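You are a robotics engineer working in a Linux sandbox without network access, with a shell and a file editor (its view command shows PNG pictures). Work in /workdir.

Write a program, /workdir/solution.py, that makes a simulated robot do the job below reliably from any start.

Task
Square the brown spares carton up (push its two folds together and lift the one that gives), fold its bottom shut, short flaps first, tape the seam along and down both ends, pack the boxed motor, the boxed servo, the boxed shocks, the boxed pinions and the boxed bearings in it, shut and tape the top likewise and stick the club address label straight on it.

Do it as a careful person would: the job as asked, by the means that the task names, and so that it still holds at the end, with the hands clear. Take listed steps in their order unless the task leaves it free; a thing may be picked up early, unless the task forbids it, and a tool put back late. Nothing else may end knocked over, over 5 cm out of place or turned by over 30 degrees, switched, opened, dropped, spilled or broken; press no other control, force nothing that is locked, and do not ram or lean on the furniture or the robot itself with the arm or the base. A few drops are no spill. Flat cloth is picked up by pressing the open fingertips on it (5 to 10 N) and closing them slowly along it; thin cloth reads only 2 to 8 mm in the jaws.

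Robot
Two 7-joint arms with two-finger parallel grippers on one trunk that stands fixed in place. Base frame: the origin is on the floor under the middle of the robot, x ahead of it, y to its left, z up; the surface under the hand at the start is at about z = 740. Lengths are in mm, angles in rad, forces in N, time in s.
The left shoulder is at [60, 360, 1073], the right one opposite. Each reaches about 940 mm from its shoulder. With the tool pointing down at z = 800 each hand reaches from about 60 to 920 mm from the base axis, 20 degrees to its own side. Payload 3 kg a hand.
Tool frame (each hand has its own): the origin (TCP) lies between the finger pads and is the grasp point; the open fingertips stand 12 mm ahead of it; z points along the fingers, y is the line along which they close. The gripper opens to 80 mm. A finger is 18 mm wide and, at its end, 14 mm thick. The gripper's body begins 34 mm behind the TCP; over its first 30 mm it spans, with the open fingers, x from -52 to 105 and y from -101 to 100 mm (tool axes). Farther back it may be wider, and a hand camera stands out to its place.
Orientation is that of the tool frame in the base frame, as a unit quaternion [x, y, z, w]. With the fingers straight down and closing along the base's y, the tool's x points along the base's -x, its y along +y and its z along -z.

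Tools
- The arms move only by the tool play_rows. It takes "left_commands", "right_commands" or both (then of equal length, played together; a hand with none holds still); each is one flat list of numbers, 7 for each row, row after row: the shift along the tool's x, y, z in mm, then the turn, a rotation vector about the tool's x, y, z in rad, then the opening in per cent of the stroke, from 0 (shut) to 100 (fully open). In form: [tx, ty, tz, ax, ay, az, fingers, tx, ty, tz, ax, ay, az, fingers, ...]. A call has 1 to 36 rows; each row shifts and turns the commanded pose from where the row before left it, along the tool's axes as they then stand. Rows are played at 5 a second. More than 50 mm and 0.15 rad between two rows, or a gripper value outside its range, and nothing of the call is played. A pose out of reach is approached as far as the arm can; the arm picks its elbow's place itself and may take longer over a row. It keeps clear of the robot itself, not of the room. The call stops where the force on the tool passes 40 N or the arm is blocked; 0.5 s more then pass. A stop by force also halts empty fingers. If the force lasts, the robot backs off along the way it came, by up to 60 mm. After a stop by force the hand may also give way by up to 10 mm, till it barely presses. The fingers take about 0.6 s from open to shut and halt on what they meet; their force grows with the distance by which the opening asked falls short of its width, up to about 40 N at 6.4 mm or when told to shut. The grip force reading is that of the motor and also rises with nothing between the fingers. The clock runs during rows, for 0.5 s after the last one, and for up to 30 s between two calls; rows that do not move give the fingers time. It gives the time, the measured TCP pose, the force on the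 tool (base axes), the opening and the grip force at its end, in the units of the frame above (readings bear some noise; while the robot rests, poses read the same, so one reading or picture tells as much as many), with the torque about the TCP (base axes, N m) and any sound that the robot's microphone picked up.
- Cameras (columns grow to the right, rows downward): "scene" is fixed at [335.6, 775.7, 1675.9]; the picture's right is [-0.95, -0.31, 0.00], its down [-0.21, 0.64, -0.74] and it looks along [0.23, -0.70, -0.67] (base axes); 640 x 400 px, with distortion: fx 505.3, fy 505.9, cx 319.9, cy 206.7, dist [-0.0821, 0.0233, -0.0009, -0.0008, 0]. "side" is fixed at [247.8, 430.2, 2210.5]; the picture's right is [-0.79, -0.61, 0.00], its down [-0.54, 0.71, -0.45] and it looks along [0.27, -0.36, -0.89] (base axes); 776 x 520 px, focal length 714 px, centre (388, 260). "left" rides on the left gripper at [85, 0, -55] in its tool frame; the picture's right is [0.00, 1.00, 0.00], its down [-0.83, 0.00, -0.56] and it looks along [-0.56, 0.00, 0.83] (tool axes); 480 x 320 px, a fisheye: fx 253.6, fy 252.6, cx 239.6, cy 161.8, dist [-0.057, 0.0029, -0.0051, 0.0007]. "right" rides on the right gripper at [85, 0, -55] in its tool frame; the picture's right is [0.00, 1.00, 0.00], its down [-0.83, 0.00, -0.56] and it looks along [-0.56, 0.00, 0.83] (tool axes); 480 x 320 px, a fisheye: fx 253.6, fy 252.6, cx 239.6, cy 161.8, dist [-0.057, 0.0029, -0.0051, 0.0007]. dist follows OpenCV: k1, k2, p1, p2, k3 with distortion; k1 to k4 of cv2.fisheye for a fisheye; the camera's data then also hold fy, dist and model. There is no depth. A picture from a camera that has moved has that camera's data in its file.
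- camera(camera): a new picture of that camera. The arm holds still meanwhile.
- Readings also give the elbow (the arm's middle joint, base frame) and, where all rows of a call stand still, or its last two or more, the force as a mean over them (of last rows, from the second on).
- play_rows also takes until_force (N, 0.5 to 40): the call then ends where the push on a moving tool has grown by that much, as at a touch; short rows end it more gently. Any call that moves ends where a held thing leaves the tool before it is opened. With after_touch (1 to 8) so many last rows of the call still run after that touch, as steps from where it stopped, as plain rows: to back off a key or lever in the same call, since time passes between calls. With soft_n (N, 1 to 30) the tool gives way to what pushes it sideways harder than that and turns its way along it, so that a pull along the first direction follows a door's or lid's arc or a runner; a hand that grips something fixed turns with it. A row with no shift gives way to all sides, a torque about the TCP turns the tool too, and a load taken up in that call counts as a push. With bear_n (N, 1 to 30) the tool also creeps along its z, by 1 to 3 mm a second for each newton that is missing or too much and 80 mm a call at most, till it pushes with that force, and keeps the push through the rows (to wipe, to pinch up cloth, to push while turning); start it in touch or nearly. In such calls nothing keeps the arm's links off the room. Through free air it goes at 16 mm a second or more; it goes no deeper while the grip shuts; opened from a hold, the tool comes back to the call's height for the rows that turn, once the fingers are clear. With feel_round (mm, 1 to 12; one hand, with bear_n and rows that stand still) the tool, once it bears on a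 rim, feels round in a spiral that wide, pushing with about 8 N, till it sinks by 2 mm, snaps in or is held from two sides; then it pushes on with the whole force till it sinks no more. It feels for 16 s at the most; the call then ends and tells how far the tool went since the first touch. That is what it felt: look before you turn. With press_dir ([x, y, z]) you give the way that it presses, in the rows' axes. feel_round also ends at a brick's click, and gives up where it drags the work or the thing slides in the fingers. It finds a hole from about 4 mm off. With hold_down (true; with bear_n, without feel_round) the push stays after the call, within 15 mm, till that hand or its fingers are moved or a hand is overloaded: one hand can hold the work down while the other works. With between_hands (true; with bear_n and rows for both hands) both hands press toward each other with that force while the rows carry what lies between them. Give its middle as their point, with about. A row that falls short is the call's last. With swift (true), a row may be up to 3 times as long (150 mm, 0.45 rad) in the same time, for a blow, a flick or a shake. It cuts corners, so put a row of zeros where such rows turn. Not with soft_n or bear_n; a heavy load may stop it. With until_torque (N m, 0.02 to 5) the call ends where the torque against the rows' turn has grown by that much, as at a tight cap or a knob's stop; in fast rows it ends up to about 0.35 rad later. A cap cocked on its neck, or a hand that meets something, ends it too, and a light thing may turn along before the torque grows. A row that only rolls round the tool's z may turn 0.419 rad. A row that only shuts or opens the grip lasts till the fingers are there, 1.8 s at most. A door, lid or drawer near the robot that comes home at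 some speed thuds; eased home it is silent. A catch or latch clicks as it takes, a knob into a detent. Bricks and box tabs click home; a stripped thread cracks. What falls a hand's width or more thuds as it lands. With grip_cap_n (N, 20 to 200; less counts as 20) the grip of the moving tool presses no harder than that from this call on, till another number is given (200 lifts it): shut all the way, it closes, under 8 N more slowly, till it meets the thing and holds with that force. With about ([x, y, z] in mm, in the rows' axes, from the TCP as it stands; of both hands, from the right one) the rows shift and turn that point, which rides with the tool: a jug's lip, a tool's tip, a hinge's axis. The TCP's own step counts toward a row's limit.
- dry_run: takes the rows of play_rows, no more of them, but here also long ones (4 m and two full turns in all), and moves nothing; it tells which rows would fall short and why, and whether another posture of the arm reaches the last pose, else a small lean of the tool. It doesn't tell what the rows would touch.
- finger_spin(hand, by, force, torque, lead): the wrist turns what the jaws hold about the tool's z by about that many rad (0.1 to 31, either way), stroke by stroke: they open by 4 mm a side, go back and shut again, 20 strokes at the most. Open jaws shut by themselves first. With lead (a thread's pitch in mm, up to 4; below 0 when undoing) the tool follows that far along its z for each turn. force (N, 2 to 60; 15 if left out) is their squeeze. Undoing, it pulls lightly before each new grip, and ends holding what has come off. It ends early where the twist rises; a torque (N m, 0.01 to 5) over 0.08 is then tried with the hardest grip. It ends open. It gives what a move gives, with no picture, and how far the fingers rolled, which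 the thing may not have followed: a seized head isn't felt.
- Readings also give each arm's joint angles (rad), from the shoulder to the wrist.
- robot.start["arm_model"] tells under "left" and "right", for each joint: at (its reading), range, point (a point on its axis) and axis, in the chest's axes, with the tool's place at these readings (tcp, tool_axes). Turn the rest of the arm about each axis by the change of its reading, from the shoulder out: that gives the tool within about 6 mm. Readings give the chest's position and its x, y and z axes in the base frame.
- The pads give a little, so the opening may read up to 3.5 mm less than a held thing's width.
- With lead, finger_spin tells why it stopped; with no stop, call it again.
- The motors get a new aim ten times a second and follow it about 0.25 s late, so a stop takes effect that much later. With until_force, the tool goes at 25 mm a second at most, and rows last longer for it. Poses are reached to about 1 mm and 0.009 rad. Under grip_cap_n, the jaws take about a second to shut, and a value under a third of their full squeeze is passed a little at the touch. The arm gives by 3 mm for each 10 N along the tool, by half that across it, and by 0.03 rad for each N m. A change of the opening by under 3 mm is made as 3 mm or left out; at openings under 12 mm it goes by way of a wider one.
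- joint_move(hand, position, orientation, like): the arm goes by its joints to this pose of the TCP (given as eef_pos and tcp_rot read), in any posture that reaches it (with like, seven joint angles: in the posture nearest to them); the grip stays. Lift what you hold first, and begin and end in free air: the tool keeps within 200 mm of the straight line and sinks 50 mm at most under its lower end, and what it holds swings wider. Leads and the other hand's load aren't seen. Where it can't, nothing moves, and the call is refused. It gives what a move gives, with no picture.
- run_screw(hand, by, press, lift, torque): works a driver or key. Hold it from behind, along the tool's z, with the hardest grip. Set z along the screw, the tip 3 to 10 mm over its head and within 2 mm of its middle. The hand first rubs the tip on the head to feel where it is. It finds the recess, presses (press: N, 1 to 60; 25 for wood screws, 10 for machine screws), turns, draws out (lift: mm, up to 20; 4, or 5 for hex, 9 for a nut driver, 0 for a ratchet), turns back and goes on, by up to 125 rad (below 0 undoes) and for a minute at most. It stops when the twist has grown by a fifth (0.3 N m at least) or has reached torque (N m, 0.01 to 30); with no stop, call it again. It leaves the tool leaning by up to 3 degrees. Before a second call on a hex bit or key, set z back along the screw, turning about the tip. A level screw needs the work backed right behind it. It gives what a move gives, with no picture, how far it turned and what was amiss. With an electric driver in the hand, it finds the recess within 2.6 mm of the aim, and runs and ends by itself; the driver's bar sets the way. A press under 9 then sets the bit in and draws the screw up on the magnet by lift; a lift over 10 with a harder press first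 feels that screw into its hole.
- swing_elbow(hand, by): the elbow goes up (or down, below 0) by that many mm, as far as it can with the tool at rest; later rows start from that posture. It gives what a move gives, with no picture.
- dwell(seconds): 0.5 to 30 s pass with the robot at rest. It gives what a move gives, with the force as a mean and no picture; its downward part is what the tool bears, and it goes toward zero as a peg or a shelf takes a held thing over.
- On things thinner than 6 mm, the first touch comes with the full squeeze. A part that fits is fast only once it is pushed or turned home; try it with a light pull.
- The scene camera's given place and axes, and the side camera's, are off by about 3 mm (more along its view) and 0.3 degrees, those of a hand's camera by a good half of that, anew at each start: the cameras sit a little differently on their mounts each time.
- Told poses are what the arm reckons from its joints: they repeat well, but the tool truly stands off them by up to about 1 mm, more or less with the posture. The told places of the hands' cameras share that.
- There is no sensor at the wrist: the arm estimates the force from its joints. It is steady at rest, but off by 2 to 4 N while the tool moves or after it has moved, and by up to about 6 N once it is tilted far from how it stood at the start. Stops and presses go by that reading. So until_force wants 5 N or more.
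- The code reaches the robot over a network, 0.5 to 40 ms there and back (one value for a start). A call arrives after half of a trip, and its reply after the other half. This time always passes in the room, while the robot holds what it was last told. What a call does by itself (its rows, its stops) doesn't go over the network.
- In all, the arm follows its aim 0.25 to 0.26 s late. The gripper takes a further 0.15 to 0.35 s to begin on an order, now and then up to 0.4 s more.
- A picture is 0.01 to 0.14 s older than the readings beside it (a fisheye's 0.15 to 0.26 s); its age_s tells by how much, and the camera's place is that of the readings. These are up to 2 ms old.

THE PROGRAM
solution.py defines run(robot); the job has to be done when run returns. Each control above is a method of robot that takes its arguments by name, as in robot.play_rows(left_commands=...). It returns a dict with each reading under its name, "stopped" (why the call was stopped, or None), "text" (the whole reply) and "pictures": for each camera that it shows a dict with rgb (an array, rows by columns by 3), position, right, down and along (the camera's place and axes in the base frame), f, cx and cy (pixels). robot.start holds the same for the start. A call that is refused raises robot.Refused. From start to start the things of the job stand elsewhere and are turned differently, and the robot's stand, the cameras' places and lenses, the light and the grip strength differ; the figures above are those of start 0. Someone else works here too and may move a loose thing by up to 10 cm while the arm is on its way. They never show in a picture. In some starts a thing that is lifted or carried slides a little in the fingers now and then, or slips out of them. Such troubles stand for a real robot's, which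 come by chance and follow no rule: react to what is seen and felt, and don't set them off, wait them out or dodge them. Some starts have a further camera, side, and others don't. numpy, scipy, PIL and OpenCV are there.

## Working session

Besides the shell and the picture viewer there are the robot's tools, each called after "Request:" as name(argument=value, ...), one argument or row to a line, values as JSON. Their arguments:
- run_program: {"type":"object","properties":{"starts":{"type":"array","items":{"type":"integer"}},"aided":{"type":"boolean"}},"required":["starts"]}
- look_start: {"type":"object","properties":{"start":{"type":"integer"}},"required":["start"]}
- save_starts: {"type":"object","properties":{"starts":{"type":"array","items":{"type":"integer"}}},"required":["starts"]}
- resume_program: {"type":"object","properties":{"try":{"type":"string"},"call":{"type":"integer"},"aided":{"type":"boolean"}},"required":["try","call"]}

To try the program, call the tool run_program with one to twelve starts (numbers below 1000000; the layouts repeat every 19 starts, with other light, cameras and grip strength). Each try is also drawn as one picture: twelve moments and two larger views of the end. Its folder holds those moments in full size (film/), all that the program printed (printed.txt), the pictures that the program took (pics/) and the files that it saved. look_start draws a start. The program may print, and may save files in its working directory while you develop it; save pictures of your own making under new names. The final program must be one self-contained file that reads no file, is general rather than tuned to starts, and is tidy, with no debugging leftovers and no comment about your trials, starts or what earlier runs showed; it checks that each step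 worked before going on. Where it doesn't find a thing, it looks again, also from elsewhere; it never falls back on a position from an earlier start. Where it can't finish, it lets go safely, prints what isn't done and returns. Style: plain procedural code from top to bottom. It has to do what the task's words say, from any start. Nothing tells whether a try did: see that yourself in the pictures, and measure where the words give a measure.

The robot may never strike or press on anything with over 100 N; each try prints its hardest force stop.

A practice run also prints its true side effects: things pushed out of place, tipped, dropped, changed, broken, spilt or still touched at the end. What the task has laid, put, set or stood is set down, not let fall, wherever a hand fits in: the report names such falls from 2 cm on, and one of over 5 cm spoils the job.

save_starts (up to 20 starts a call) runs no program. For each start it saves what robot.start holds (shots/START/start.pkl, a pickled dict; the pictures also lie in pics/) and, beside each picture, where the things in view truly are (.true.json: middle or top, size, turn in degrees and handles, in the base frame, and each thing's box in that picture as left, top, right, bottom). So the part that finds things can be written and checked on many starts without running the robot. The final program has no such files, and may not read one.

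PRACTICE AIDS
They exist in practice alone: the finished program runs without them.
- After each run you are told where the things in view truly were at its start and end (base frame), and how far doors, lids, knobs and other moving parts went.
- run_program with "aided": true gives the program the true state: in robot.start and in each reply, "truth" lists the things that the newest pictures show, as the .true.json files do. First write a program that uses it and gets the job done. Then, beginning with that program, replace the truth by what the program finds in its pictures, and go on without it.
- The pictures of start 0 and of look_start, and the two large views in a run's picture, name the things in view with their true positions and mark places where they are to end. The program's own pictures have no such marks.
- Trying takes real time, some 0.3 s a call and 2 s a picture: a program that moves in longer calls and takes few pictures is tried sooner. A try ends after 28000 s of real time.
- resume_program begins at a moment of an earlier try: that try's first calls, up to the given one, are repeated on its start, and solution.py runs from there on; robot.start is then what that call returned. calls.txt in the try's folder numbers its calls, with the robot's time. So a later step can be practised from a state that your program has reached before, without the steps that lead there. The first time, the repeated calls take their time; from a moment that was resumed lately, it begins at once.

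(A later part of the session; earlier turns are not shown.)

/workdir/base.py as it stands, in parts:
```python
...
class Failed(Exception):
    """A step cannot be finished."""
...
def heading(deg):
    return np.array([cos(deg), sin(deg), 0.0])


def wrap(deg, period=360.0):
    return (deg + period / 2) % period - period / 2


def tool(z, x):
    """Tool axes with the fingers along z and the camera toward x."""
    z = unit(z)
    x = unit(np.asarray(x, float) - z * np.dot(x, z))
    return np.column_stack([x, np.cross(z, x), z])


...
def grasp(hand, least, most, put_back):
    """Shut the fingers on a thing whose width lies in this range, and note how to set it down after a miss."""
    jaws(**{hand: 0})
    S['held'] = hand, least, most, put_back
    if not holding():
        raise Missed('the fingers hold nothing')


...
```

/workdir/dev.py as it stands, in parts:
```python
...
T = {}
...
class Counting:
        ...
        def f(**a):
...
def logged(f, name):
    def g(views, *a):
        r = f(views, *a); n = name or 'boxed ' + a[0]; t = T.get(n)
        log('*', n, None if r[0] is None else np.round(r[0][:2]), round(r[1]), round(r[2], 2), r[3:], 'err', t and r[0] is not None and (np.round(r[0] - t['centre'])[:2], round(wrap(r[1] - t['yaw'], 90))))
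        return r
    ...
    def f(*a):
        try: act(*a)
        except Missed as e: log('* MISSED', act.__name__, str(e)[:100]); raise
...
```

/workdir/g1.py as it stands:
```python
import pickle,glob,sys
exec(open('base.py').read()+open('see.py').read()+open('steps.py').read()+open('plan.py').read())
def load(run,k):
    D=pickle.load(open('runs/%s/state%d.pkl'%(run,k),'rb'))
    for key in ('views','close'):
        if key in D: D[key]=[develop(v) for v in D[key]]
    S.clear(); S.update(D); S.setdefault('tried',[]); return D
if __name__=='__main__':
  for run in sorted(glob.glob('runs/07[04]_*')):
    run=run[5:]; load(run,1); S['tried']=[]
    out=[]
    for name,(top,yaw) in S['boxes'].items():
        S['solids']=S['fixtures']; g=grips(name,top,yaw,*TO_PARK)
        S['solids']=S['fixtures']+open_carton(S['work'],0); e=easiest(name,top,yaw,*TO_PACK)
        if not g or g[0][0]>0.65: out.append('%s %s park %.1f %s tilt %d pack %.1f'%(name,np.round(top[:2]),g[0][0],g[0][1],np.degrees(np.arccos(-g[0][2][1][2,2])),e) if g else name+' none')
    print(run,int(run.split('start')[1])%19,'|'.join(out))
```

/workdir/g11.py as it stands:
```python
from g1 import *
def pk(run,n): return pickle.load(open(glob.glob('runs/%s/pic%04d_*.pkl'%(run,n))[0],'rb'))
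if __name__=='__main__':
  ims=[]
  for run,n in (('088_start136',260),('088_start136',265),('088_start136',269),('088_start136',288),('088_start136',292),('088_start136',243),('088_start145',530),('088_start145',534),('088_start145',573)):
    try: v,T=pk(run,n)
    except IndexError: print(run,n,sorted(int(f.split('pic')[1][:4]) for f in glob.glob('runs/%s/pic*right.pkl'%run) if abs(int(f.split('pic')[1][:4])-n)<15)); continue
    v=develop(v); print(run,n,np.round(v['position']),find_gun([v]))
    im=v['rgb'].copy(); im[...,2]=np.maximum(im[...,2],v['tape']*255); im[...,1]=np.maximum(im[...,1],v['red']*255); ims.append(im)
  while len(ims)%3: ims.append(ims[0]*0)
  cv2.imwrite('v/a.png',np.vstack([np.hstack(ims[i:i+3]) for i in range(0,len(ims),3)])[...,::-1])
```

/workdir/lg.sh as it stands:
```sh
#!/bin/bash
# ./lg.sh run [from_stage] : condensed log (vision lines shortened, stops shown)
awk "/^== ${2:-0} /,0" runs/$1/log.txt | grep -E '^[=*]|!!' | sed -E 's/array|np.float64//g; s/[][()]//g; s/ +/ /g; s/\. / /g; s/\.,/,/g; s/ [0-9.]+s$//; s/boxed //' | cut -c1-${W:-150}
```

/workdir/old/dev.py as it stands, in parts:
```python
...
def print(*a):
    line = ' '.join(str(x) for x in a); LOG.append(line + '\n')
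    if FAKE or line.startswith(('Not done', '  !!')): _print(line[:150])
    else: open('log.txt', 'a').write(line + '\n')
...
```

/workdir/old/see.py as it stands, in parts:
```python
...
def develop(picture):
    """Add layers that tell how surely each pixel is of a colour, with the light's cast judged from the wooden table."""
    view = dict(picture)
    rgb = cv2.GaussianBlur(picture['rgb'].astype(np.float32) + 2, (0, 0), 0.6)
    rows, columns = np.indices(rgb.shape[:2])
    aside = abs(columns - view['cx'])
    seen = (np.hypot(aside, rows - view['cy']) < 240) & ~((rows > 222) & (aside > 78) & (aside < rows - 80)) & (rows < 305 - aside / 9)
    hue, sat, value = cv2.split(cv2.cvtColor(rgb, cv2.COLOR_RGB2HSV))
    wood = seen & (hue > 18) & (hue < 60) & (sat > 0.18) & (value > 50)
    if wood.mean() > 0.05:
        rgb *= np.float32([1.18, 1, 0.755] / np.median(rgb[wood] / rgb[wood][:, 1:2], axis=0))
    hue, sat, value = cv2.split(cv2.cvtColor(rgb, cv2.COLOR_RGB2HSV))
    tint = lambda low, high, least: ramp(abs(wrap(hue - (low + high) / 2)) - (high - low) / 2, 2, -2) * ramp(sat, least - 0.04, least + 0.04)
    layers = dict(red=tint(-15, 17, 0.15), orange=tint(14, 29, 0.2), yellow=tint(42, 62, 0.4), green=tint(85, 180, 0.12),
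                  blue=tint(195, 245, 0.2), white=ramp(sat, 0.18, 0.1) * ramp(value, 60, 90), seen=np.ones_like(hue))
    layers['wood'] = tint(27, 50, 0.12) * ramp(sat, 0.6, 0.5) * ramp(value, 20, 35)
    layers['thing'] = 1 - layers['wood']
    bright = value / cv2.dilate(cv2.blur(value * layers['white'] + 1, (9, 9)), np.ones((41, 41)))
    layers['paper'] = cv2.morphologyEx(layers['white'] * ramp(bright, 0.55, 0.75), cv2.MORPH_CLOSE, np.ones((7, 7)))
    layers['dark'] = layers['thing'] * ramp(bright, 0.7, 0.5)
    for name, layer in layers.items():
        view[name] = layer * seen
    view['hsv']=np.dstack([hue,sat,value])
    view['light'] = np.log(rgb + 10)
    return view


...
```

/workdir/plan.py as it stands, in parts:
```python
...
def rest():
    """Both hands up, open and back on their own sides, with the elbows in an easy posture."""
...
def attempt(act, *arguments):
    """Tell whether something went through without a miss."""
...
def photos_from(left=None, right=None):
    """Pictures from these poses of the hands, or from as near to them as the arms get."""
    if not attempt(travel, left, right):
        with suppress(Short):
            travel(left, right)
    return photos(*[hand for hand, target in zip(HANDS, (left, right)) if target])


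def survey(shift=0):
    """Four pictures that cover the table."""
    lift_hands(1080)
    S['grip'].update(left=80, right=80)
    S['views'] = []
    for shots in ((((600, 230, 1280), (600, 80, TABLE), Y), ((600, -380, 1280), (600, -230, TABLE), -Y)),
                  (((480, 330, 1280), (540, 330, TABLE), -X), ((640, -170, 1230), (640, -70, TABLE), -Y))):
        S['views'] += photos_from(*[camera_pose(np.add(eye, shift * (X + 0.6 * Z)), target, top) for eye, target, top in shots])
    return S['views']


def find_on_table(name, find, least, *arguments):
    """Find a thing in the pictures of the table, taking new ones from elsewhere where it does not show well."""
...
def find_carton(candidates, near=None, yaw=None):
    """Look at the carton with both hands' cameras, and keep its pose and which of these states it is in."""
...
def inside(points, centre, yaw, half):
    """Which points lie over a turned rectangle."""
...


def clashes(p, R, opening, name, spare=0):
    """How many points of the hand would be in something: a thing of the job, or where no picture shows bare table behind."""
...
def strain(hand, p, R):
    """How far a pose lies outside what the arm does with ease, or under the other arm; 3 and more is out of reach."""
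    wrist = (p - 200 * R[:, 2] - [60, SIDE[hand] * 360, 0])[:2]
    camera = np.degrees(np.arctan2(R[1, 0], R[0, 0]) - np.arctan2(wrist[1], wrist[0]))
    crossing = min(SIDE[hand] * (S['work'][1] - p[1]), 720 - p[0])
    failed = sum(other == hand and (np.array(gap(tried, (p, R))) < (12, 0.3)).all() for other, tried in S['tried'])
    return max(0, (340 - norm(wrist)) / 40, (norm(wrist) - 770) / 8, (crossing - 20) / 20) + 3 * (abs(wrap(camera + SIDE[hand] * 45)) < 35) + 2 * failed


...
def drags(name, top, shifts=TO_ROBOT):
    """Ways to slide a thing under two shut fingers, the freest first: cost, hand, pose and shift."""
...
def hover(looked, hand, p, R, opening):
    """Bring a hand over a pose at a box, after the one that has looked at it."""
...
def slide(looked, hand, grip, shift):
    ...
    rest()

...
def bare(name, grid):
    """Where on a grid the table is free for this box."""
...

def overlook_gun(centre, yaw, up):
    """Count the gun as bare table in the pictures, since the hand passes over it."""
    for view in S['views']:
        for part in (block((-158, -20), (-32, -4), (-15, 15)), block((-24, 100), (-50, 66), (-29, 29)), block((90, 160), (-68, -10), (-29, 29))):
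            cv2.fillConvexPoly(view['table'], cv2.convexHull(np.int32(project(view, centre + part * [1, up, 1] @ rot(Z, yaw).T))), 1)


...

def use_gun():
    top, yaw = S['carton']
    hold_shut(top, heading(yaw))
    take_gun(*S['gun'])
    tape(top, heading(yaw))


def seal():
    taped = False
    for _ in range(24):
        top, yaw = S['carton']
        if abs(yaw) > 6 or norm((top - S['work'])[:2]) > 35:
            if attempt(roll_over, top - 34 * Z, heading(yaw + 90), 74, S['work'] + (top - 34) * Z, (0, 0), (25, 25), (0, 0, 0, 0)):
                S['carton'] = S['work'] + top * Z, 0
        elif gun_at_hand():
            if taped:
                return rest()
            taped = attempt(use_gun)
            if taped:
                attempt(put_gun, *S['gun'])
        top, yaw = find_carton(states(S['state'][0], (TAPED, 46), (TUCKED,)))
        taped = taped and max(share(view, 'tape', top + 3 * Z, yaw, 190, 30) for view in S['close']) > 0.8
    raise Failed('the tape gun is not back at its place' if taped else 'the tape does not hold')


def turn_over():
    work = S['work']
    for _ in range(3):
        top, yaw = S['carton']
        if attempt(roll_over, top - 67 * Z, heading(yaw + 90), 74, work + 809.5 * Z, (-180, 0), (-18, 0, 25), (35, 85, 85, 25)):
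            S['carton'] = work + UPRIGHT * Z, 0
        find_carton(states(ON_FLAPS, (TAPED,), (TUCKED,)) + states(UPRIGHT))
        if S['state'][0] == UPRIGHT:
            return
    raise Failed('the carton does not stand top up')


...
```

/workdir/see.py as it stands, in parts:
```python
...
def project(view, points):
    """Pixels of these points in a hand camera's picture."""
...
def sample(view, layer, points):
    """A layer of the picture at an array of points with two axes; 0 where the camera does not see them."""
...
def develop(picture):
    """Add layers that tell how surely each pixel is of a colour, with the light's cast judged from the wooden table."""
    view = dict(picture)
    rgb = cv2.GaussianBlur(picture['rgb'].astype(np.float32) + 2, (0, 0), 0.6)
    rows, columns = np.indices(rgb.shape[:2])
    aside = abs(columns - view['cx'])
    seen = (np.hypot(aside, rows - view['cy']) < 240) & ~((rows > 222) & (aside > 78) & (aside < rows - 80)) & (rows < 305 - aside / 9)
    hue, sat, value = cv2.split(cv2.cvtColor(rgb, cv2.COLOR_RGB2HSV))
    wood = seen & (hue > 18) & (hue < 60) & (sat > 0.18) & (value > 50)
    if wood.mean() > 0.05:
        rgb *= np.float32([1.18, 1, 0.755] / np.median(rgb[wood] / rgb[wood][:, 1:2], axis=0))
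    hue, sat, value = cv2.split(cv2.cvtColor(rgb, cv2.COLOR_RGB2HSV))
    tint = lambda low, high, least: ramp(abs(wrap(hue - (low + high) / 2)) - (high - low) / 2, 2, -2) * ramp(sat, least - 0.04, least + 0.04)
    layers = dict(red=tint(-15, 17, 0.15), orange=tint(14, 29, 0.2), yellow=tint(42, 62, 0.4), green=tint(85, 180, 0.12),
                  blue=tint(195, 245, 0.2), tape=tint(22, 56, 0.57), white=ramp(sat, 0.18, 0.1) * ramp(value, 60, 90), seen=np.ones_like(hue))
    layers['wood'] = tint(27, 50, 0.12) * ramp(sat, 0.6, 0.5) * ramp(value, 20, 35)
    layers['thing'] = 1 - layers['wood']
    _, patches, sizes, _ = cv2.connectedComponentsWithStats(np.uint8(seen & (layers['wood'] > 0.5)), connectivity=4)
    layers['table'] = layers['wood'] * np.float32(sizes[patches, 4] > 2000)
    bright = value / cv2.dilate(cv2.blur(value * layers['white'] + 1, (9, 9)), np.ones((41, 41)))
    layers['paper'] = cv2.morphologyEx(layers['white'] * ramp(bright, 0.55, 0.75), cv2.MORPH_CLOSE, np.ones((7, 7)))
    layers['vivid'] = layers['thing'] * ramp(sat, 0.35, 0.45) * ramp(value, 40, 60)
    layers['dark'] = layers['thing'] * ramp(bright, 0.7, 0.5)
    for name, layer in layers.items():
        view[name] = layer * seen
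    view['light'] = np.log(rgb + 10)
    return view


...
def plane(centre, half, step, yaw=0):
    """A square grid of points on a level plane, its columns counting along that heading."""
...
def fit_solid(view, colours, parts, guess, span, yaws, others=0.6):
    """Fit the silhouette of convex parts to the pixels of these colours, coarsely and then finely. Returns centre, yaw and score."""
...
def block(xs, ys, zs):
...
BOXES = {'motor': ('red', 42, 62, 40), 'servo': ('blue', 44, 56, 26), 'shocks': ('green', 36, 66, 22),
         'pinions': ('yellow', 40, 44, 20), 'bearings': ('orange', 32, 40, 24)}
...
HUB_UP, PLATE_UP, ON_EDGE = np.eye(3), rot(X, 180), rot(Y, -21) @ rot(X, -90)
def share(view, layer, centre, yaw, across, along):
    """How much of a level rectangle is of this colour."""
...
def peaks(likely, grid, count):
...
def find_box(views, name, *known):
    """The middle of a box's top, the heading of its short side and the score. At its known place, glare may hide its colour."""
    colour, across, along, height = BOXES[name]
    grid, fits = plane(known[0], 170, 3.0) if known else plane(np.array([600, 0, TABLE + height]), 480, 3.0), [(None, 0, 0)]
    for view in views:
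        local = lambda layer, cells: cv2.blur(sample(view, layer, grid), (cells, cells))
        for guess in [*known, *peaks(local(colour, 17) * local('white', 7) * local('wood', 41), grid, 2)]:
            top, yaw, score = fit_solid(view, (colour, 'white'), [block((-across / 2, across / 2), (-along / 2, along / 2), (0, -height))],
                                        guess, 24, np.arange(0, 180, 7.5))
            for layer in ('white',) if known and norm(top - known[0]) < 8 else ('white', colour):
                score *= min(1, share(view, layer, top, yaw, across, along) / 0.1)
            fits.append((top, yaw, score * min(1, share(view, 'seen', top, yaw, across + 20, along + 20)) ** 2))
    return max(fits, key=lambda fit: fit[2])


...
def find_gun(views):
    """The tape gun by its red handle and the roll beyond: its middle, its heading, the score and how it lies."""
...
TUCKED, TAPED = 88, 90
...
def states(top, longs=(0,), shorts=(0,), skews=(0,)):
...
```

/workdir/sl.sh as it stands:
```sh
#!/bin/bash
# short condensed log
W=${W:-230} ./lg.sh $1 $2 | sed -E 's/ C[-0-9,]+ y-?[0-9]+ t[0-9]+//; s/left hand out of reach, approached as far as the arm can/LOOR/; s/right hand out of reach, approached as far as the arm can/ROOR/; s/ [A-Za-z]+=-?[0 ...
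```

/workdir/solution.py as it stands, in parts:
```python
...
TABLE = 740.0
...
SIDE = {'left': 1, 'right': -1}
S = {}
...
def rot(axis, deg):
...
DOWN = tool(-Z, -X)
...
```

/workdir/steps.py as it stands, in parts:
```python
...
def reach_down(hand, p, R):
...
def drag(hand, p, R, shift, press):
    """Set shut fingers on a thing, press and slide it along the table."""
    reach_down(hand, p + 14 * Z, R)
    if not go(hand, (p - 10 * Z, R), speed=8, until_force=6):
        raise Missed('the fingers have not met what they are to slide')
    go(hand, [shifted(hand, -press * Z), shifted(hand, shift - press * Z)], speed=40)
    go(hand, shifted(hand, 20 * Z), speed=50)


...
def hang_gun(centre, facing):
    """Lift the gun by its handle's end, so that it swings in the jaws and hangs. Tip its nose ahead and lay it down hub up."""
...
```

View /workdir/v/a.png

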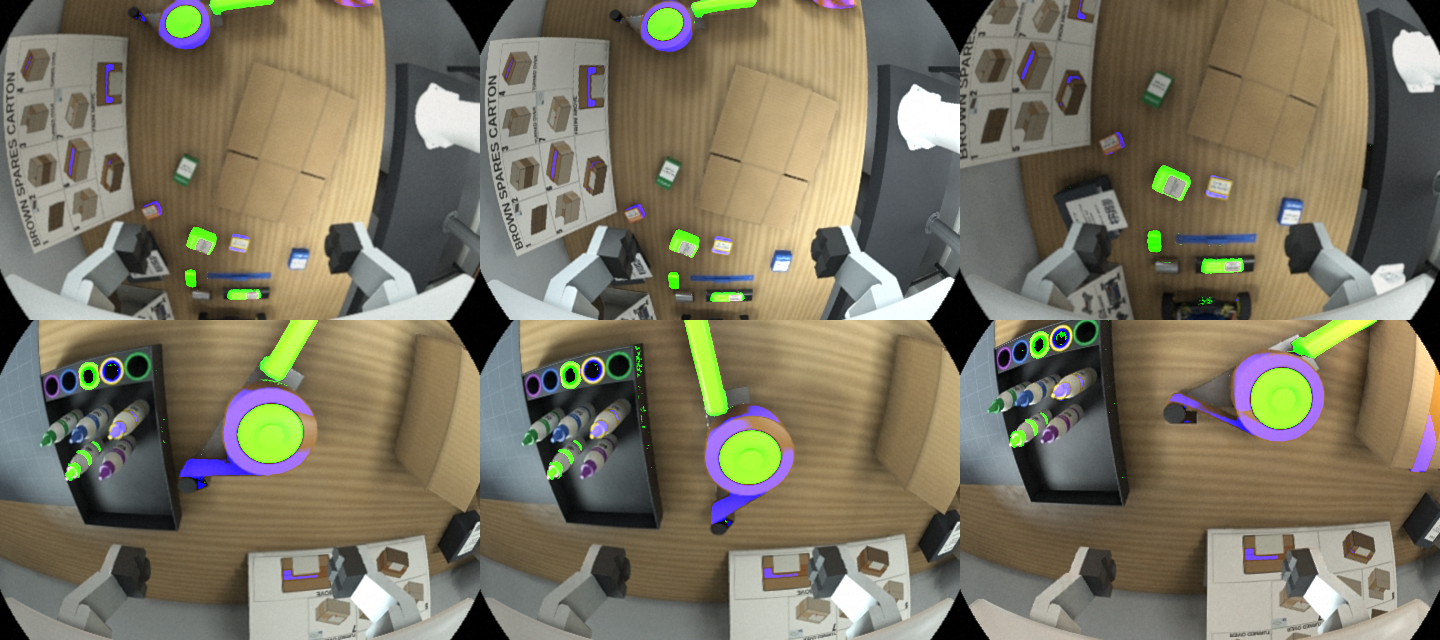

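```bash
cd /workdir; python3 - <<'E'
s=open('plan.py').read()
def rep(a,b):
    global s
    assert s.count(a)==1,(s.count(a),a)
    s=s.replace(a,b)
rep("((600, -380, 1280), (600, -230, TABLE), -Y)","((600, -400, 1280), (600, -290, TABLE), -Y)")
rep("""    wrist = (p - 200 * R[:, 2] - [60, SIDE[hand] * 360, 0])[:2]
""","""    wrist, raised = [(p - back * R[:, 2] - [60, SIDE[hand] * 360, 0])[:2] for back in (200, 400)]
""")
rep("""    return max(0, (340 - norm(wrist)) / 40, (norm(wrist) - 770) / 8, (crossing - 20) / 20) + 3 * (abs(wrap(camera + SIDE[hand] * 45)) < 35) + 2 * failed
""","""    stretch = max(0, (340 - norm(wrist)) / 40, (max(norm(wrist), norm(raised)) - 770) / 8, (crossing - 20) / 20)
    return stretch + 3 * (abs(wrap(camera + SIDE[hand] * 45)) < 35) + 2 * failed
""")
a=s[s.index("def overlook_gun("):s.index("def use_gun(")]
rep(a,'''def overlook_gun(centre, R):
    """Count the gun as bare table in the pictures, since the hand passes over it."""
    for view in S['views']:
        for part in (block((-158, -20), (-32, -4), (-15, 15)), block((-24, 100), (-50, 66), (-29, 29)), block((90, 160), (-68, -10), (-29, 29))):
            cv2.fillConvexPoly(view['table'], cv2.convexHull(np.int32(project(view, centre + part @ R.T))), 1)


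def slide_gun(centre, R, *shifts):
    """Slide the gun by the top of its roll; if it stands on edge, that tips it on its side."""
    slide('right', *drags('gun', centre + R @ [38, 8.5, 0] + (54 - 25 * abs(R[2, 2])) * Z, shifts)[0][1:])


def fetch_gun(close_view):
    """Bring the gun back from where it has got to, or first tip it on its side or slide it to where its handle can be pinched."""
    survey().append(close_view)
    centre, yaw, lie = find_on_table('tape gun', find_gun, 0.3)
    G = rot(Z, yaw) @ lie
    rest()
    if lie is ON_EDGE:
        return slide_gun(centre, G, 90 * G[:, 2], -90 * G[:, 2])
    overlook_gun(centre, G)
    outline, ways = centre + block(range(-150, 151, 30), (-35, 35), (-29,)) @ rot(Z, yaw).T, []
    for shift in [0 * X] + [reach * heading(way) for reach in (50, 110) for way in range(0, 360, 20)]:
        swept = outline + np.array([shift / 2, shift])[:, None]
        blocked = (~bare('gun', swept) | inside(swept, *S['carton'], (104, 74))).sum() + 4 if shift.any() else 0
        for facing in (-1, 1):
            p, R = centre + shift + G @ [-135, -18, 0], tool(-Z, facing * G[2, 2] * heading(yaw))
            ways.append((clashes(p, R, 44, 'gun') + 5 * strain('right', p, R) + blocked + norm(p - S['home']) / 40, shift, p, R, facing))
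    _, shift, p, R, facing = min(ways, key=lambda way: way[0])
    if shift.any():
        return slide_gun(centre, G, shift)
    hover('right', 'right', p, R, 44)
    reach_down('right', p, R)
    bring_home = lambda: hang_gun(S['home'] + [-10, 36, 0], facing)
    grasp('right', 17, 30, bring_home)
    bring_home()


def gun_at_hand():
    """Tell whether the gun lies at its place, hub up and with room for the hand beside it. Else do something about that."""
    top, yaw = S['carton']
    S['solids'] = S['fixtures'][:2] + [(top + 55 * Z, yaw, (110, 80))]
    view, = photos_from(right=(S['home'] + [-75, 0, 240], DOWN))
    centre, turn, score, lie = find_gun([view])
    if score < 0.45 or lie is not HUB_UP or abs(turn) > 25 or norm(centre - S['home']) > 52:
        attempt(fetch_gun, view)
    elif share(view, 'vivid', centre + rot(Z, turn) @ [-28, -112, 53], turn, 84, 44) > 0.03:
        overlook_gun(centre, rot(Z, turn))
        attempt(slide_gun, centre, rot(Z, turn), 38 * heading(turn + 90))
    else:
        S['gun'] = centre, turn
        return True
    return False


''')
a=s[s.index("def seal("):s.index("def turn_over(")]
rep(a,'''def check_gun():
    """Make sure that the gun is back at its place. The job can go on even if it is not."""
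    with suppress(Failed):
        for _ in range(8):
            if gun_at_hand():
                return rest()
            find_carton([S['state']])
    print('The tape gun is not back at its place.')
    rest()


def seal():
    for _ in range(20):
        (top, yaw), taped = S['carton'], False
        if abs(yaw) > 6 or norm((top - S['work'])[:2]) > 35:
            if attempt(roll_over, top - 34 * Z, heading(yaw + 90), 74, S['work'] + (top - 34) * Z, (0, 0), (25, 25), (0, 0, 0, 0)):
                S['carton'] = S['work'] + top * Z, 0
        elif gun_at_hand() and attempt(use_gun):
            taped = True
            attempt(put_gun, *S['gun'])
        top, yaw = find_carton(states(S['state'][0], (TAPED, 46), (TUCKED,)))
        if taped and max(share(view, 'tape', top + 3 * Z, yaw, 190, 30) for view in S['close']) > 0.8:
            return check_gun()
    raise Failed('the tape does not hold')


''')
open('plan.py','w').write(s)
s=open('steps.py').read()
rep("reach_down(hand, p + 14 * Z, R)","reach_down(hand, p + 28 * Z, R)")
open('steps.py','w').write(s)
s=open('see.py').read()
rep("plane(np.array([600, 0, TABLE + height]), 480, 3.0)","plane(np.array([600, 80, TABLE + height]), 600, 3.0)")
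rep("local('wood', 41), grid, 2)]","local('wood', 41), grid, 3)]")
open('see.py','w').write(s)
s=open('dev.py').read()
rep("round(r[2], 2), r[3:], 'err'","round(r[2], 2), [round(x[2, 2]) for x in r[3:]], 'err'")
open('dev.py','w').write(s)
E
cat > t.py <<'E'
from g11 import *
import sys,time
cv2.setNumThreads(1)
runs=sorted(glob.glob('runs/08[68]_*')+glob.glob('runs/076_*'))[int(sys.argv[1])::2]
for run in runs:
    run=run[5:]; load(run,1); V=[develop(pk(run,n)[0]) for n in (4,5,8,9)]
    out=[]
    for name,(top,yaw) in S['boxes'].items():
        t,y,sc=find_box(V,name)
        if norm(t-top)>8 or sc<0.6: out.append('%s %s %s %.2f'%(name,np.round(top[:2]),np.round(t[:2]),sc))
    print(run,out,flush=True)
if sys.argv[1]=='0':
    for ns in ((78,79,82,83),(86,87,90,91)): print(find_box([develop(pk('088_start148',n)[0]) for n in ns],'shocks'))
E
export OMP_NUM_THREADS=1 OPENBLAS_NUM_THREADS=1; (timeout 550 python3 t.py 0 & timeout 550 python3 t.py 1; wait)
```

```text
076_start79 []
076_start77 []
076_start83 []
076_start81 ['bearings [413.  10.] [413.  10.] 0.54']
076_start84 []
076_start85 []
076_start86 []
076_start89 []
076_start90 []
076_start91 []
076_start92 []
076_start93 []
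086_start114 []
086_start116 []
086_start119 ['bearings [410.  21.] [411.  21.] 0.60']
086_start120 []
086_start123 []
086_start121 []
086_start125 []
086_start124 ['bearings [830. -17.] [711. 267.] 0.76']
086_start128 []
086_start126 []
086_start132 []
086_start130 []
088_start133 []
088_start123 []
088_start136 []
088_start134 []
088_start141 []
088_start137 []
088_start145 []
088_start144 []
088_start148 []
088_start146 []
088_start151 []
088_start150 []
(array([397.75735931, 558.41421356, 762.        ]), np.float64(133.33333333333334), 0.86275315284729)
(array([398.26272266, 559.15283692, 762.        ]), np.float64(131.66666666666666), 0.8665279746055603)
```

```bash
cd /workdir; ./sl.sh 086_start124 | grep bearings; cat > t.py <<'E'
from g11 import *
run='086_start124'; ims=[]
for n in (4,5,8,9):
    v=develop(pk(run,n)[0]); r=find_box([v],'bearings'); print(n,r)
    im=v['rgb'].copy()
    for p in ((830,-17,764),(711,267,764)): cv2.circle(im,tuple(int(x) for x in project(v,np.array(p,float))),16,(255,0,255),1)
    ims.append(im)
cv2.imwrite('v/a.png',cv2.resize(np.vstack([np.hstack(ims[:2]),np.hstack(ims[2:])])[...,::-1],None,fx=1.4,fy=1.4))
E
python3 t.py
```

```text
* bearings 830 -17 71 0.74 err -2, -1, 2
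* bearings 831 -17 69 0.87 err -1, -1, 0
* bearings 759 13 69 0.85 err -0, 1, 0
* bearings 440 426 0 0.82 err 1, 0, 0
4 (array([711.02180969, 266.50047589, 764.        ]), np.float64(92.5), 0.7561855316162109)
5 (array([739.32021277,  93.2802289 , 764.        ]), np.float64(85.0), 0.5937919616699219)
8 (array([ 846.02576211, -474.37810126,  764.        ]), np.float64(80.83333333333333), np.float32(0.3010741))
9 (array([829.54447719, -16.55334095, 764.        ]), np.float64(70.83333333333333), 0.7360488772392273)
```

View /workdir/v/a.png

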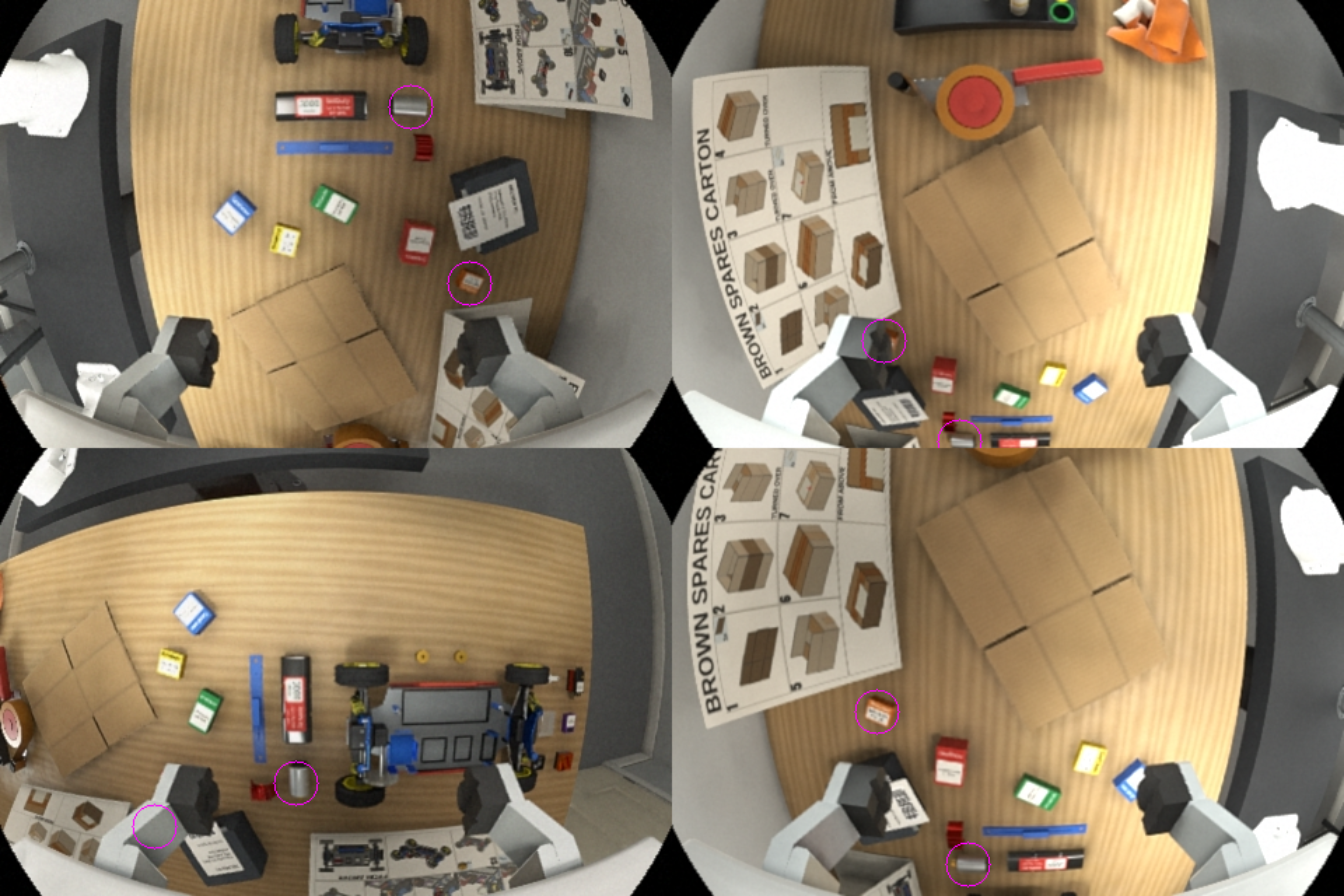

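```bash
cd /workdir; cat > b1.py <<'E'
from g11 import *
import sys,time
cv2.setNumThreads(1)
runs=[r for r in sorted(glob.glob('runs/08[68]_*')+glob.glob('runs/07[46]_*')) if glob.glob(r+'/state1.pkl')][int(sys.argv[1])::2]
R=[]
for run in runs:
    run=run[5:]; load(run,1); V=[develop(pk(run,n)[0]) for n in (4,5,8,9)]
    for name,(true,_) in S['boxes'].items():
        colour, across, along, height = BOXES[name]
        grid=plane(np.array([600, 80, TABLE + height]), 600, 3.0)
        for k,view in enumerate(V):
            local = lambda layer, cells: cv2.blur(sample(view, layer, grid), (cells, cells))
            view['pure']=view[colour]*view['vivid']
            for j,guess in enumerate(peaks(local(colour, 17) * local('white', 7) * local('wood', 41), grid, 3)):
                top, yaw, score = fit_solid(view, (colour, 'white'), [block((-across / 2, across / 2), (-along / 2, along / 2), (0, -height))], guess, 24, np.arange(0, 180, 7.5))
                sh=lambda l,m=0: float(share(view,l,top,yaw,across+m,along+m))
                R.append((run,name,k,j,top,norm(top-true)<14,score,sh('white'),sh(colour),sh('pure'),sh('seen',20),sh(colour,10),sh('pure',10)))
    pickle.dump(R,open('bres%s.pkl'%sys.argv[1],'wb'))
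E
export OMP_NUM_THREADS=1 OPENBLAS_NUM_THREADS=1; (timeout 560 python3 b1.py 0 & timeout 560 python3 b1.py 1; wait); cat > b2.py <<'E'
import pickle,numpy as np,collections
from numpy.linalg import norm
R=pickle.load(open('bres0.pkl','rb'))+pickle.load(open('bres1.pkl','rb'))
G=collections.defaultdict(list)
for r in R: G[r[0],r[1]].append(r)
print(len(G)//5,'surveys')
def ev(title,f,vote=0):
    rows=[]
    for key,C in G.items():
        s=[f(c) for c in C]
        if vote: s=[a+vote*max([b for d,b in zip(C,s) if d[2]!=c[2] and norm(d[4]-c[4])<12],default=0) for c,a in zip(C,s)]
        t=max([a for c,a in zip(C,s) if c[5]],default=0); w,wc=max([(a,i) for i,(c,a) in enumerate(zip(C,s)) if not c[5]],default=(0,0))
        rows.append((t-w,t,w,key,np.round(C[wc][4][:2]),C[wc][3]))
    rows.sort(key=lambda r:r[0]); print(title,'min true %.2f max false %.2f'%(min(r[1] for r in rows),max(r[2] for r in rows)))
    for r in rows[:5]: print('   %.2f %.2f'%r[1:3],*r[3:])
m=lambda x,k:min(1,x/k)
base=lambda c:c[6]*m(c[7],.1)*c[10]**2
ev('now',lambda c:base(c)*m(c[8],.1))
ev('colour .3',lambda c:base(c)*m(c[8],.3))
ev('pure .15',lambda c:base(c)*m(c[9],.15))
ev('now vote',lambda c:base(c)*m(c[8],.1),.5)
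ev('colour .25 vote',lambda c:base(c)*m(c[8],.25),.5)
for n in ('motor','servo','shocks','pinions','bearings'):
    A=np.array([r[6:] for r in R if r[1]==n and r[5] and r[10]>.99]); print(n,np.percentile(A[:,[0,1,2,3]],[2,10,50],axis=0).round(2).T.tolist())
E
python3 b2.py
```

```text
47 surveys
now min true 0.54 max false 0.78
   0.59 0.62 ('074_start75', 'bearings') [764. 314.] 2
   0.74 0.76 ('086_start124', 'bearings') [711. 267.] 2
   0.57 0.55 ('074_start68', 'bearings') [630. 667.] 0
   0.72 0.70 ('088_start148', 'bearings') [ 704. -184.] 0
   0.79 0.76 ('088_start133', 'motor') [656. 317.] 1
colour .3 min true 0.46 max false 0.78
   0.51 0.54 ('086_start119', 'bearings') [ 748. -372.] 1
   0.72 0.70 ('088_start148', 'bearings') [ 704. -184.] 0
   0.79 0.76 ('088_start133', 'motor') [656. 317.] 1
   0.57 0.50 ('074_start68', 'bearings') [686.  -2.] 1
   0.83 0.76 ('076_start81', 'motor') [604. 314.] 2
pure .15 min true 0.33 max false 0.78
   0.79 0.76 ('088_start133', 'motor') [656. 317.] 1
   0.83 0.76 ('076_start81', 'motor') [604. 314.] 2
   0.82 0.75 ('074_start57', 'motor') [654. 319.] 1
   0.83 0.75 ('076_start89', 'motor') [697. 369.] 2
   0.84 0.76 ('086_start114', 'motor') [654. 318.] 1
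now vote min true 0.77 max false 1.16
   0.87 0.87 ('074_start75', 'bearings') [764. 314.] 2
   1.06 1.04 ('088_start148', 'bearings') [ 704. -184.] 0
   0.83 0.71 ('074_start68', 'bearings') [686.  -2.] 1
   1.24 1.11 ('076_start81', 'motor') [604. 314.] 2
   1.19 1.02 ('088_start133', 'motor') [624. 317.] 0
colour .25 vote min true 0.57 max false 1.16
   1.06 1.04 ('088_start148', 'bearings') [ 704. -184.] 0
   1.24 1.11 ('076_start81', 'motor') [604. 314.] 2
   1.19 1.02 ('088_start133', 'motor') [624. 317.] 0
   1.33 1.16 ('076_start77', 'shocks') [626. 142.] 2
   0.83 0.66 ('074_start68', 'bearings') [686.  -2.] 1
motor [[0.78, 0.81, 0.84], [0.31, 0.39, 0.43], [0.34, 0.47, 0.54], [0.11, 0.26, 0.34]]
servo [[0.67, 0.72, 0.81], [0.36, 0.4, 0.5], [0.28, 0.34, 0.42], [0.0, 0.17, 0.25]]
shocks [[0.61, 0.75, 0.87], [0.45, 0.49, 0.53], [0.31, 0.38, 0.43], [0.0, 0.03, 0.16]]
pinions [[0.61, 0.65, 0.69], [0.27, 0.3, 0.36], [0.24, 0.35, 0.38], [0.2, 0.26, 0.29]]
bearings [[0.52, 0.58, 0.7], [0.24, 0.27, 0.33], [0.07, 0.15, 0.57], [0.02, 0.06, 0.29]]
```

```bash
cd /workdir; cat > b3.py <<'E'
from g11 import *
R=pickle.load(open('bres0.pkl','rb'))+pickle.load(open('bres1.pkl','rb'))
m=lambda x,k:min(1,x/k)
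sc=lambda c:c[6]*m(c[7],.1)*c[10]**2*m(c[8],.1)
rows=[]
for name in BOXES:
    F=sorted([r for r in R if r[1]==name and not r[5]],key=sc)[::-1][:14:2]
    best={}
    for r in R:
        if r[1]==name and r[5] and sc(r)>sc(best.get(r[0],r))-1e-9: best[r[0]]=r
    Tt=sorted(best.values(),key=sc)[:5]
    ims=[]
    for r in F+Tt:
        v=develop(pk(r[0],(4,5,8,9)[r[2]])[0]); im=sample(v,'rgb',plane(r[4],50,0.9))[::-1].copy()
        cv2.putText(im,'%s%.2f'%('T' if r[5] else 'F',sc(r)),(2,12),0,.45,(255,0,255),1); ims.append(im)
    rows.append(np.hstack(ims))
cv2.imwrite('v/a.png',np.vstack(rows)[...,::-1])
E
python3 b3.py
```

```text
(no output)
```

View /workdir/v/a.png

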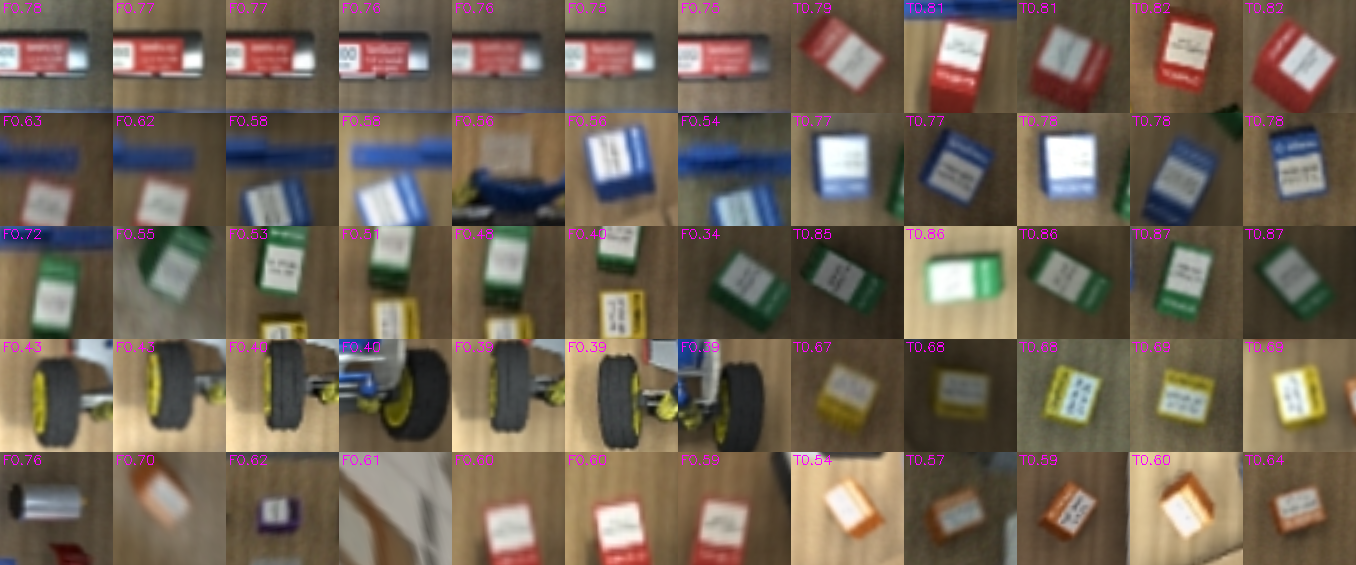

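```bash
cd /workdir; cat > b4.py <<'E'
from g11 import *
import g1
exec(open('see.py').read().replace("    view['light'] =","    view['hsv']=np.dstack([hue,sat,value])\n    view['light'] ="))
R=pickle.load(open('bres0.pkl','rb'))+pickle.load(open('bres1.pkl','rb'))
out={'bearings':[],'motor':[],'pinions':[],'wood':[]}
for r in R:
    if r[1] in out and r[5] and r[10]>.99 and r[6]>.5:
        v=develop(pk(r[0],(4,5,8,9)[r[2]])[0])
        px=np.int32(np.round(project(v,plane(r[4],16 if r[1]!='motor' else 24,1.5)))).reshape(-1,2)
        P=v['hsv'][px[:,1],px[:,0]]; P=P[P[:,1]>np.percentile(P[:,1],65)]
        out[r[1]].append((np.median(wrap(P[:,0])),np.median(P[:,1]),np.median(P[:,2])))
        if r[1]=='bearings':
            px=np.int32(np.round(project(v,plane(r[4],50,3)))).reshape(-1,2).clip(0,[479,319]); P=v['hsv'][px[:,1],px[:,0]]
            out['wood'].append(np.median(P,axis=0))
for k,A in out.items(): print(k,len(A),np.percentile(A,[0,5,25,50,75,95,100],axis=0).round(2).T.tolist())
A=np.array(out['bearings']); W=np.array(out['wood'])
print(np.round(np.hstack([A,W])[np.argsort(A[:,0])[-12:]],2)); print(np.round(np.hstack([A,W])[np.argsort(A[:,1])[:6]],2))
E
python3 b4.py
```

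```text
bearings 128 [[20.52, 23.68, 24.87, 25.41, 26.93, 32.88, 36.28], [0.19, 0.35, 0.47, 0.51, 0.54, 0.58, 0.66], [74.23, 111.57, 140.58, 161.42, 216.84, 247.39, 262.55]]
motor 143 [[-0.57, 1.82, 2.7, 3.22, 4.27, 6.4, 11.14], [0.19, 0.41, 0.47, 0.51, 0.55, 0.59, 0.65], [87.94, 117.4, 148.19, 196.05, 226.05, 245.19, 262.27]]
pinions 158 [[45.44, 46.74, 48.11, 48.83, 49.85, 53.48, 57.93], [0.29, 0.53, 0.62, 0.65, 0.7, 0.73, 0.78], [81.48, 110.93, 147.55, 182.21, 208.0, 239.76, 255.3]]
wood 128 [[31.1, 31.84, 32.46, 33.11, 34.56, 36.1, 36.99], [0.3, 0.32, 0.35, 0.37, 0.38, 0.4, 0.41], [54.79, 74.05, 91.43, 108.53, 160.66, 235.49, 264.42]]
[[ 31.72   0.4  231.08  35.18   0.35 192.12]
 [ 31.77   0.42 247.49  35.82   0.34 213.62]
 [ 32.04   0.55 240.62  36.08   0.35 198.02]
 [ 32.78   0.41 249.06  34.73   0.38 196.28]
 [ 32.81   0.46 237.79  35.66   0.35 215.41]
 [ 32.91   0.36 237.55  36.09   0.33 237.5 ]
 [ 33.57   0.35 204.1   36.78   0.32 201.15]
 [ 33.63   0.38 232.14  35.28   0.36 206.73]
 [ 33.94   0.35 247.2   36.1    0.34 231.75]
 [ 34.94   0.32 260.59  35.86   0.34 264.42]
 [ 34.98   0.35 254.3   34.46   0.34 254.87]
 [ 36.28   0.42 262.55  35.76   0.32 260.46]]
[[2.4860e+01 1.9000e-01 2.2498e+02 3.4870e+01 3.1000e-01 1.9339e+02]
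 [2.7630e+01 2.7000e-01 2.4064e+02 3.5430e+01 3.0000e-01 2.0045e+02]
 [3.4940e+01 3.2000e-01 2.6059e+02 3.5860e+01 3.4000e-01 2.6442e+02]
 [3.1710e+01 3.5000e-01 2.2726e+02 3.5440e+01 3.1000e-01 2.2617e+02]
 [3.3570e+01 3.5000e-01 2.0410e+02 3.6780e+01 3.2000e-01 2.0115e+02]
 [3.4980e+01 3.5000e-01 2.5430e+02 3.4460e+01 3.4000e-01 2.5487e+02]]
```

```bash
cd /workdir; sed -i 's/orange=tint(14, 29, 0.2)/orange=tint(17, 29.5, 0.33)/' see.py; python3 - <<'E'
s=open('b1.py').read()
s=s.replace("sh(colour,10),sh('pure',10)))","float(share(view,'white',top,yaw,across*.6,along*.3)),max(sh(c,6) for c in ('red','blue','green','yellow') if c!=colour)))")
open('b1.py','w').write(s)
s=open('b2.py').read()
s=s[:s.index("ev('now'")]+'''ev('now',lambda c:base(c)*m(c[8],.1))
b2=lambda c:c[6]*c[10]**2
ev('centre',lambda c:b2(c)*m(c[8],.1)*m(c[11],.5))
ev('centre .2',lambda c:b2(c)*m(c[8],.2)*m(c[11],.5))
ev('centre .2 other',lambda c:b2(c)*m(c[8],.2)*m(c[11],.5)*(1-c[12]))
ev('centre .7 .15 other',lambda c:b2(c)*m(c[8],.15)*m(c[11],.7)*(1-c[12]))
for n in ('motor','servo','shocks','pinions','bearings'):
    A=np.array([r[6:] for r in R if r[1]==n and r[5] and r[10]>.99]); print(n,np.percentile(A[:,[0,2,5,6]],[2,10,50,90],axis=0).round(2).T.tolist())
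'''
s=s.replace("if not c[5]],default=(0,0))","if not c[5] and min(norm(c[4]-d[4]) for d in C if d[5])>24],default=(0,0))")
open('b2.py','w').write(s)
E
export OMP_NUM_THREADS=1 OPENBLAS_NUM_THREADS=1; (timeout 560 python3 b1.py 0 & timeout 560 python3 b1.py 1; wait); python3 b2.py
```

```text
47 surveys
now min true 0.53 max false 0.78
   0.54 0.51 ('074_start75', 'bearings') [469. 102.] 0
   0.79 0.76 ('088_start133', 'motor') [656. 317.] 1
   0.63 0.57 ('076_start93', 'bearings') [549.  92.] 0
   0.83 0.76 ('076_start81', 'motor') [604. 314.] 2
   0.53 0.46 ('074_start68', 'bearings') [686.  -0.] 2
centre min true 0.53 max false 0.75
   0.59 0.58 ('076_start77', 'bearings') [544. 126.] 2
   0.54 0.51 ('074_start75', 'bearings') [469. 102.] 0
   0.64 0.59 ('088_start134', 'bearings') [551. 124.] 1
   0.53 0.46 ('074_start68', 'bearings') [686.  -0.] 2
   0.64 0.57 ('086_start124', 'bearings') [739.  94.] 0
centre .2 min true 0.44 max false 0.75
   0.59 0.58 ('076_start77', 'bearings') [544. 126.] 2
   0.54 0.49 ('074_start75', 'bearings') [ 691. -345.] 1
   0.64 0.59 ('088_start134', 'bearings') [551. 124.] 1
   0.53 0.46 ('074_start68', 'bearings') [686.  -0.] 2
   0.64 0.57 ('086_start124', 'bearings') [739.  94.] 0
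centre .2 other min true 0.44 max false 0.75
   0.59 0.51 ('076_start77', 'bearings') [544. 126.] 2
   0.84 0.75 ('086_start114', 'motor') [594. 317.] 0
   0.83 0.73 ('076_start89', 'motor') [642. 367.] 1
   0.82 0.72 ('074_start57', 'motor') [593. 319.] 0
   0.83 0.71 ('076_start81', 'motor') [538. 314.] 0
centre .7 .15 other min true 0.40 max false 0.75
   0.46 0.49 ('076_start77', 'bearings') [ 769. -462.] 2
   0.43 0.39 ('074_start68', 'bearings') [686.  -0.] 2
   0.53 0.50 ('088_start134', 'bearings') [ 768. -458.] 1
   0.49 0.43 ('076_start91', 'bearings') [643. 139.] 2
   0.51 0.43 ('088_start148', 'bearings') [645. 144.] 2
motor [[0.78, 0.81, 0.84, 0.87], [0.34, 0.47, 0.54, 0.57], [0.71, 0.81, 0.93, 0.98], [0.0, 0.0, 0.0, 0.0]]
servo [[0.67, 0.72, 0.81, 0.85], [0.28, 0.34, 0.42, 0.49], [0.45, 0.61, 0.86, 0.97], [0.0, 0.0, 0.0, 0.0]]
shocks [[0.61, 0.75, 0.87, 0.89], [0.31, 0.38, 0.43, 0.48], [0.45, 0.88, 0.97, 1.0], [0.0, 0.0, 0.0, 0.0]]
pinions [[0.61, 0.65, 0.69, 0.75], [0.24, 0.35, 0.38, 0.41], [0.45, 0.52, 0.62, 0.74], [0.0, 0.0, 0.0, 0.0]]
bearings [[0.49, 0.53, 0.64, 0.72], [0.08, 0.14, 0.44, 0.52], [0.3, 0.42, 0.56, 0.71], [0.0, 0.0, 0.0, 0.0]]
```

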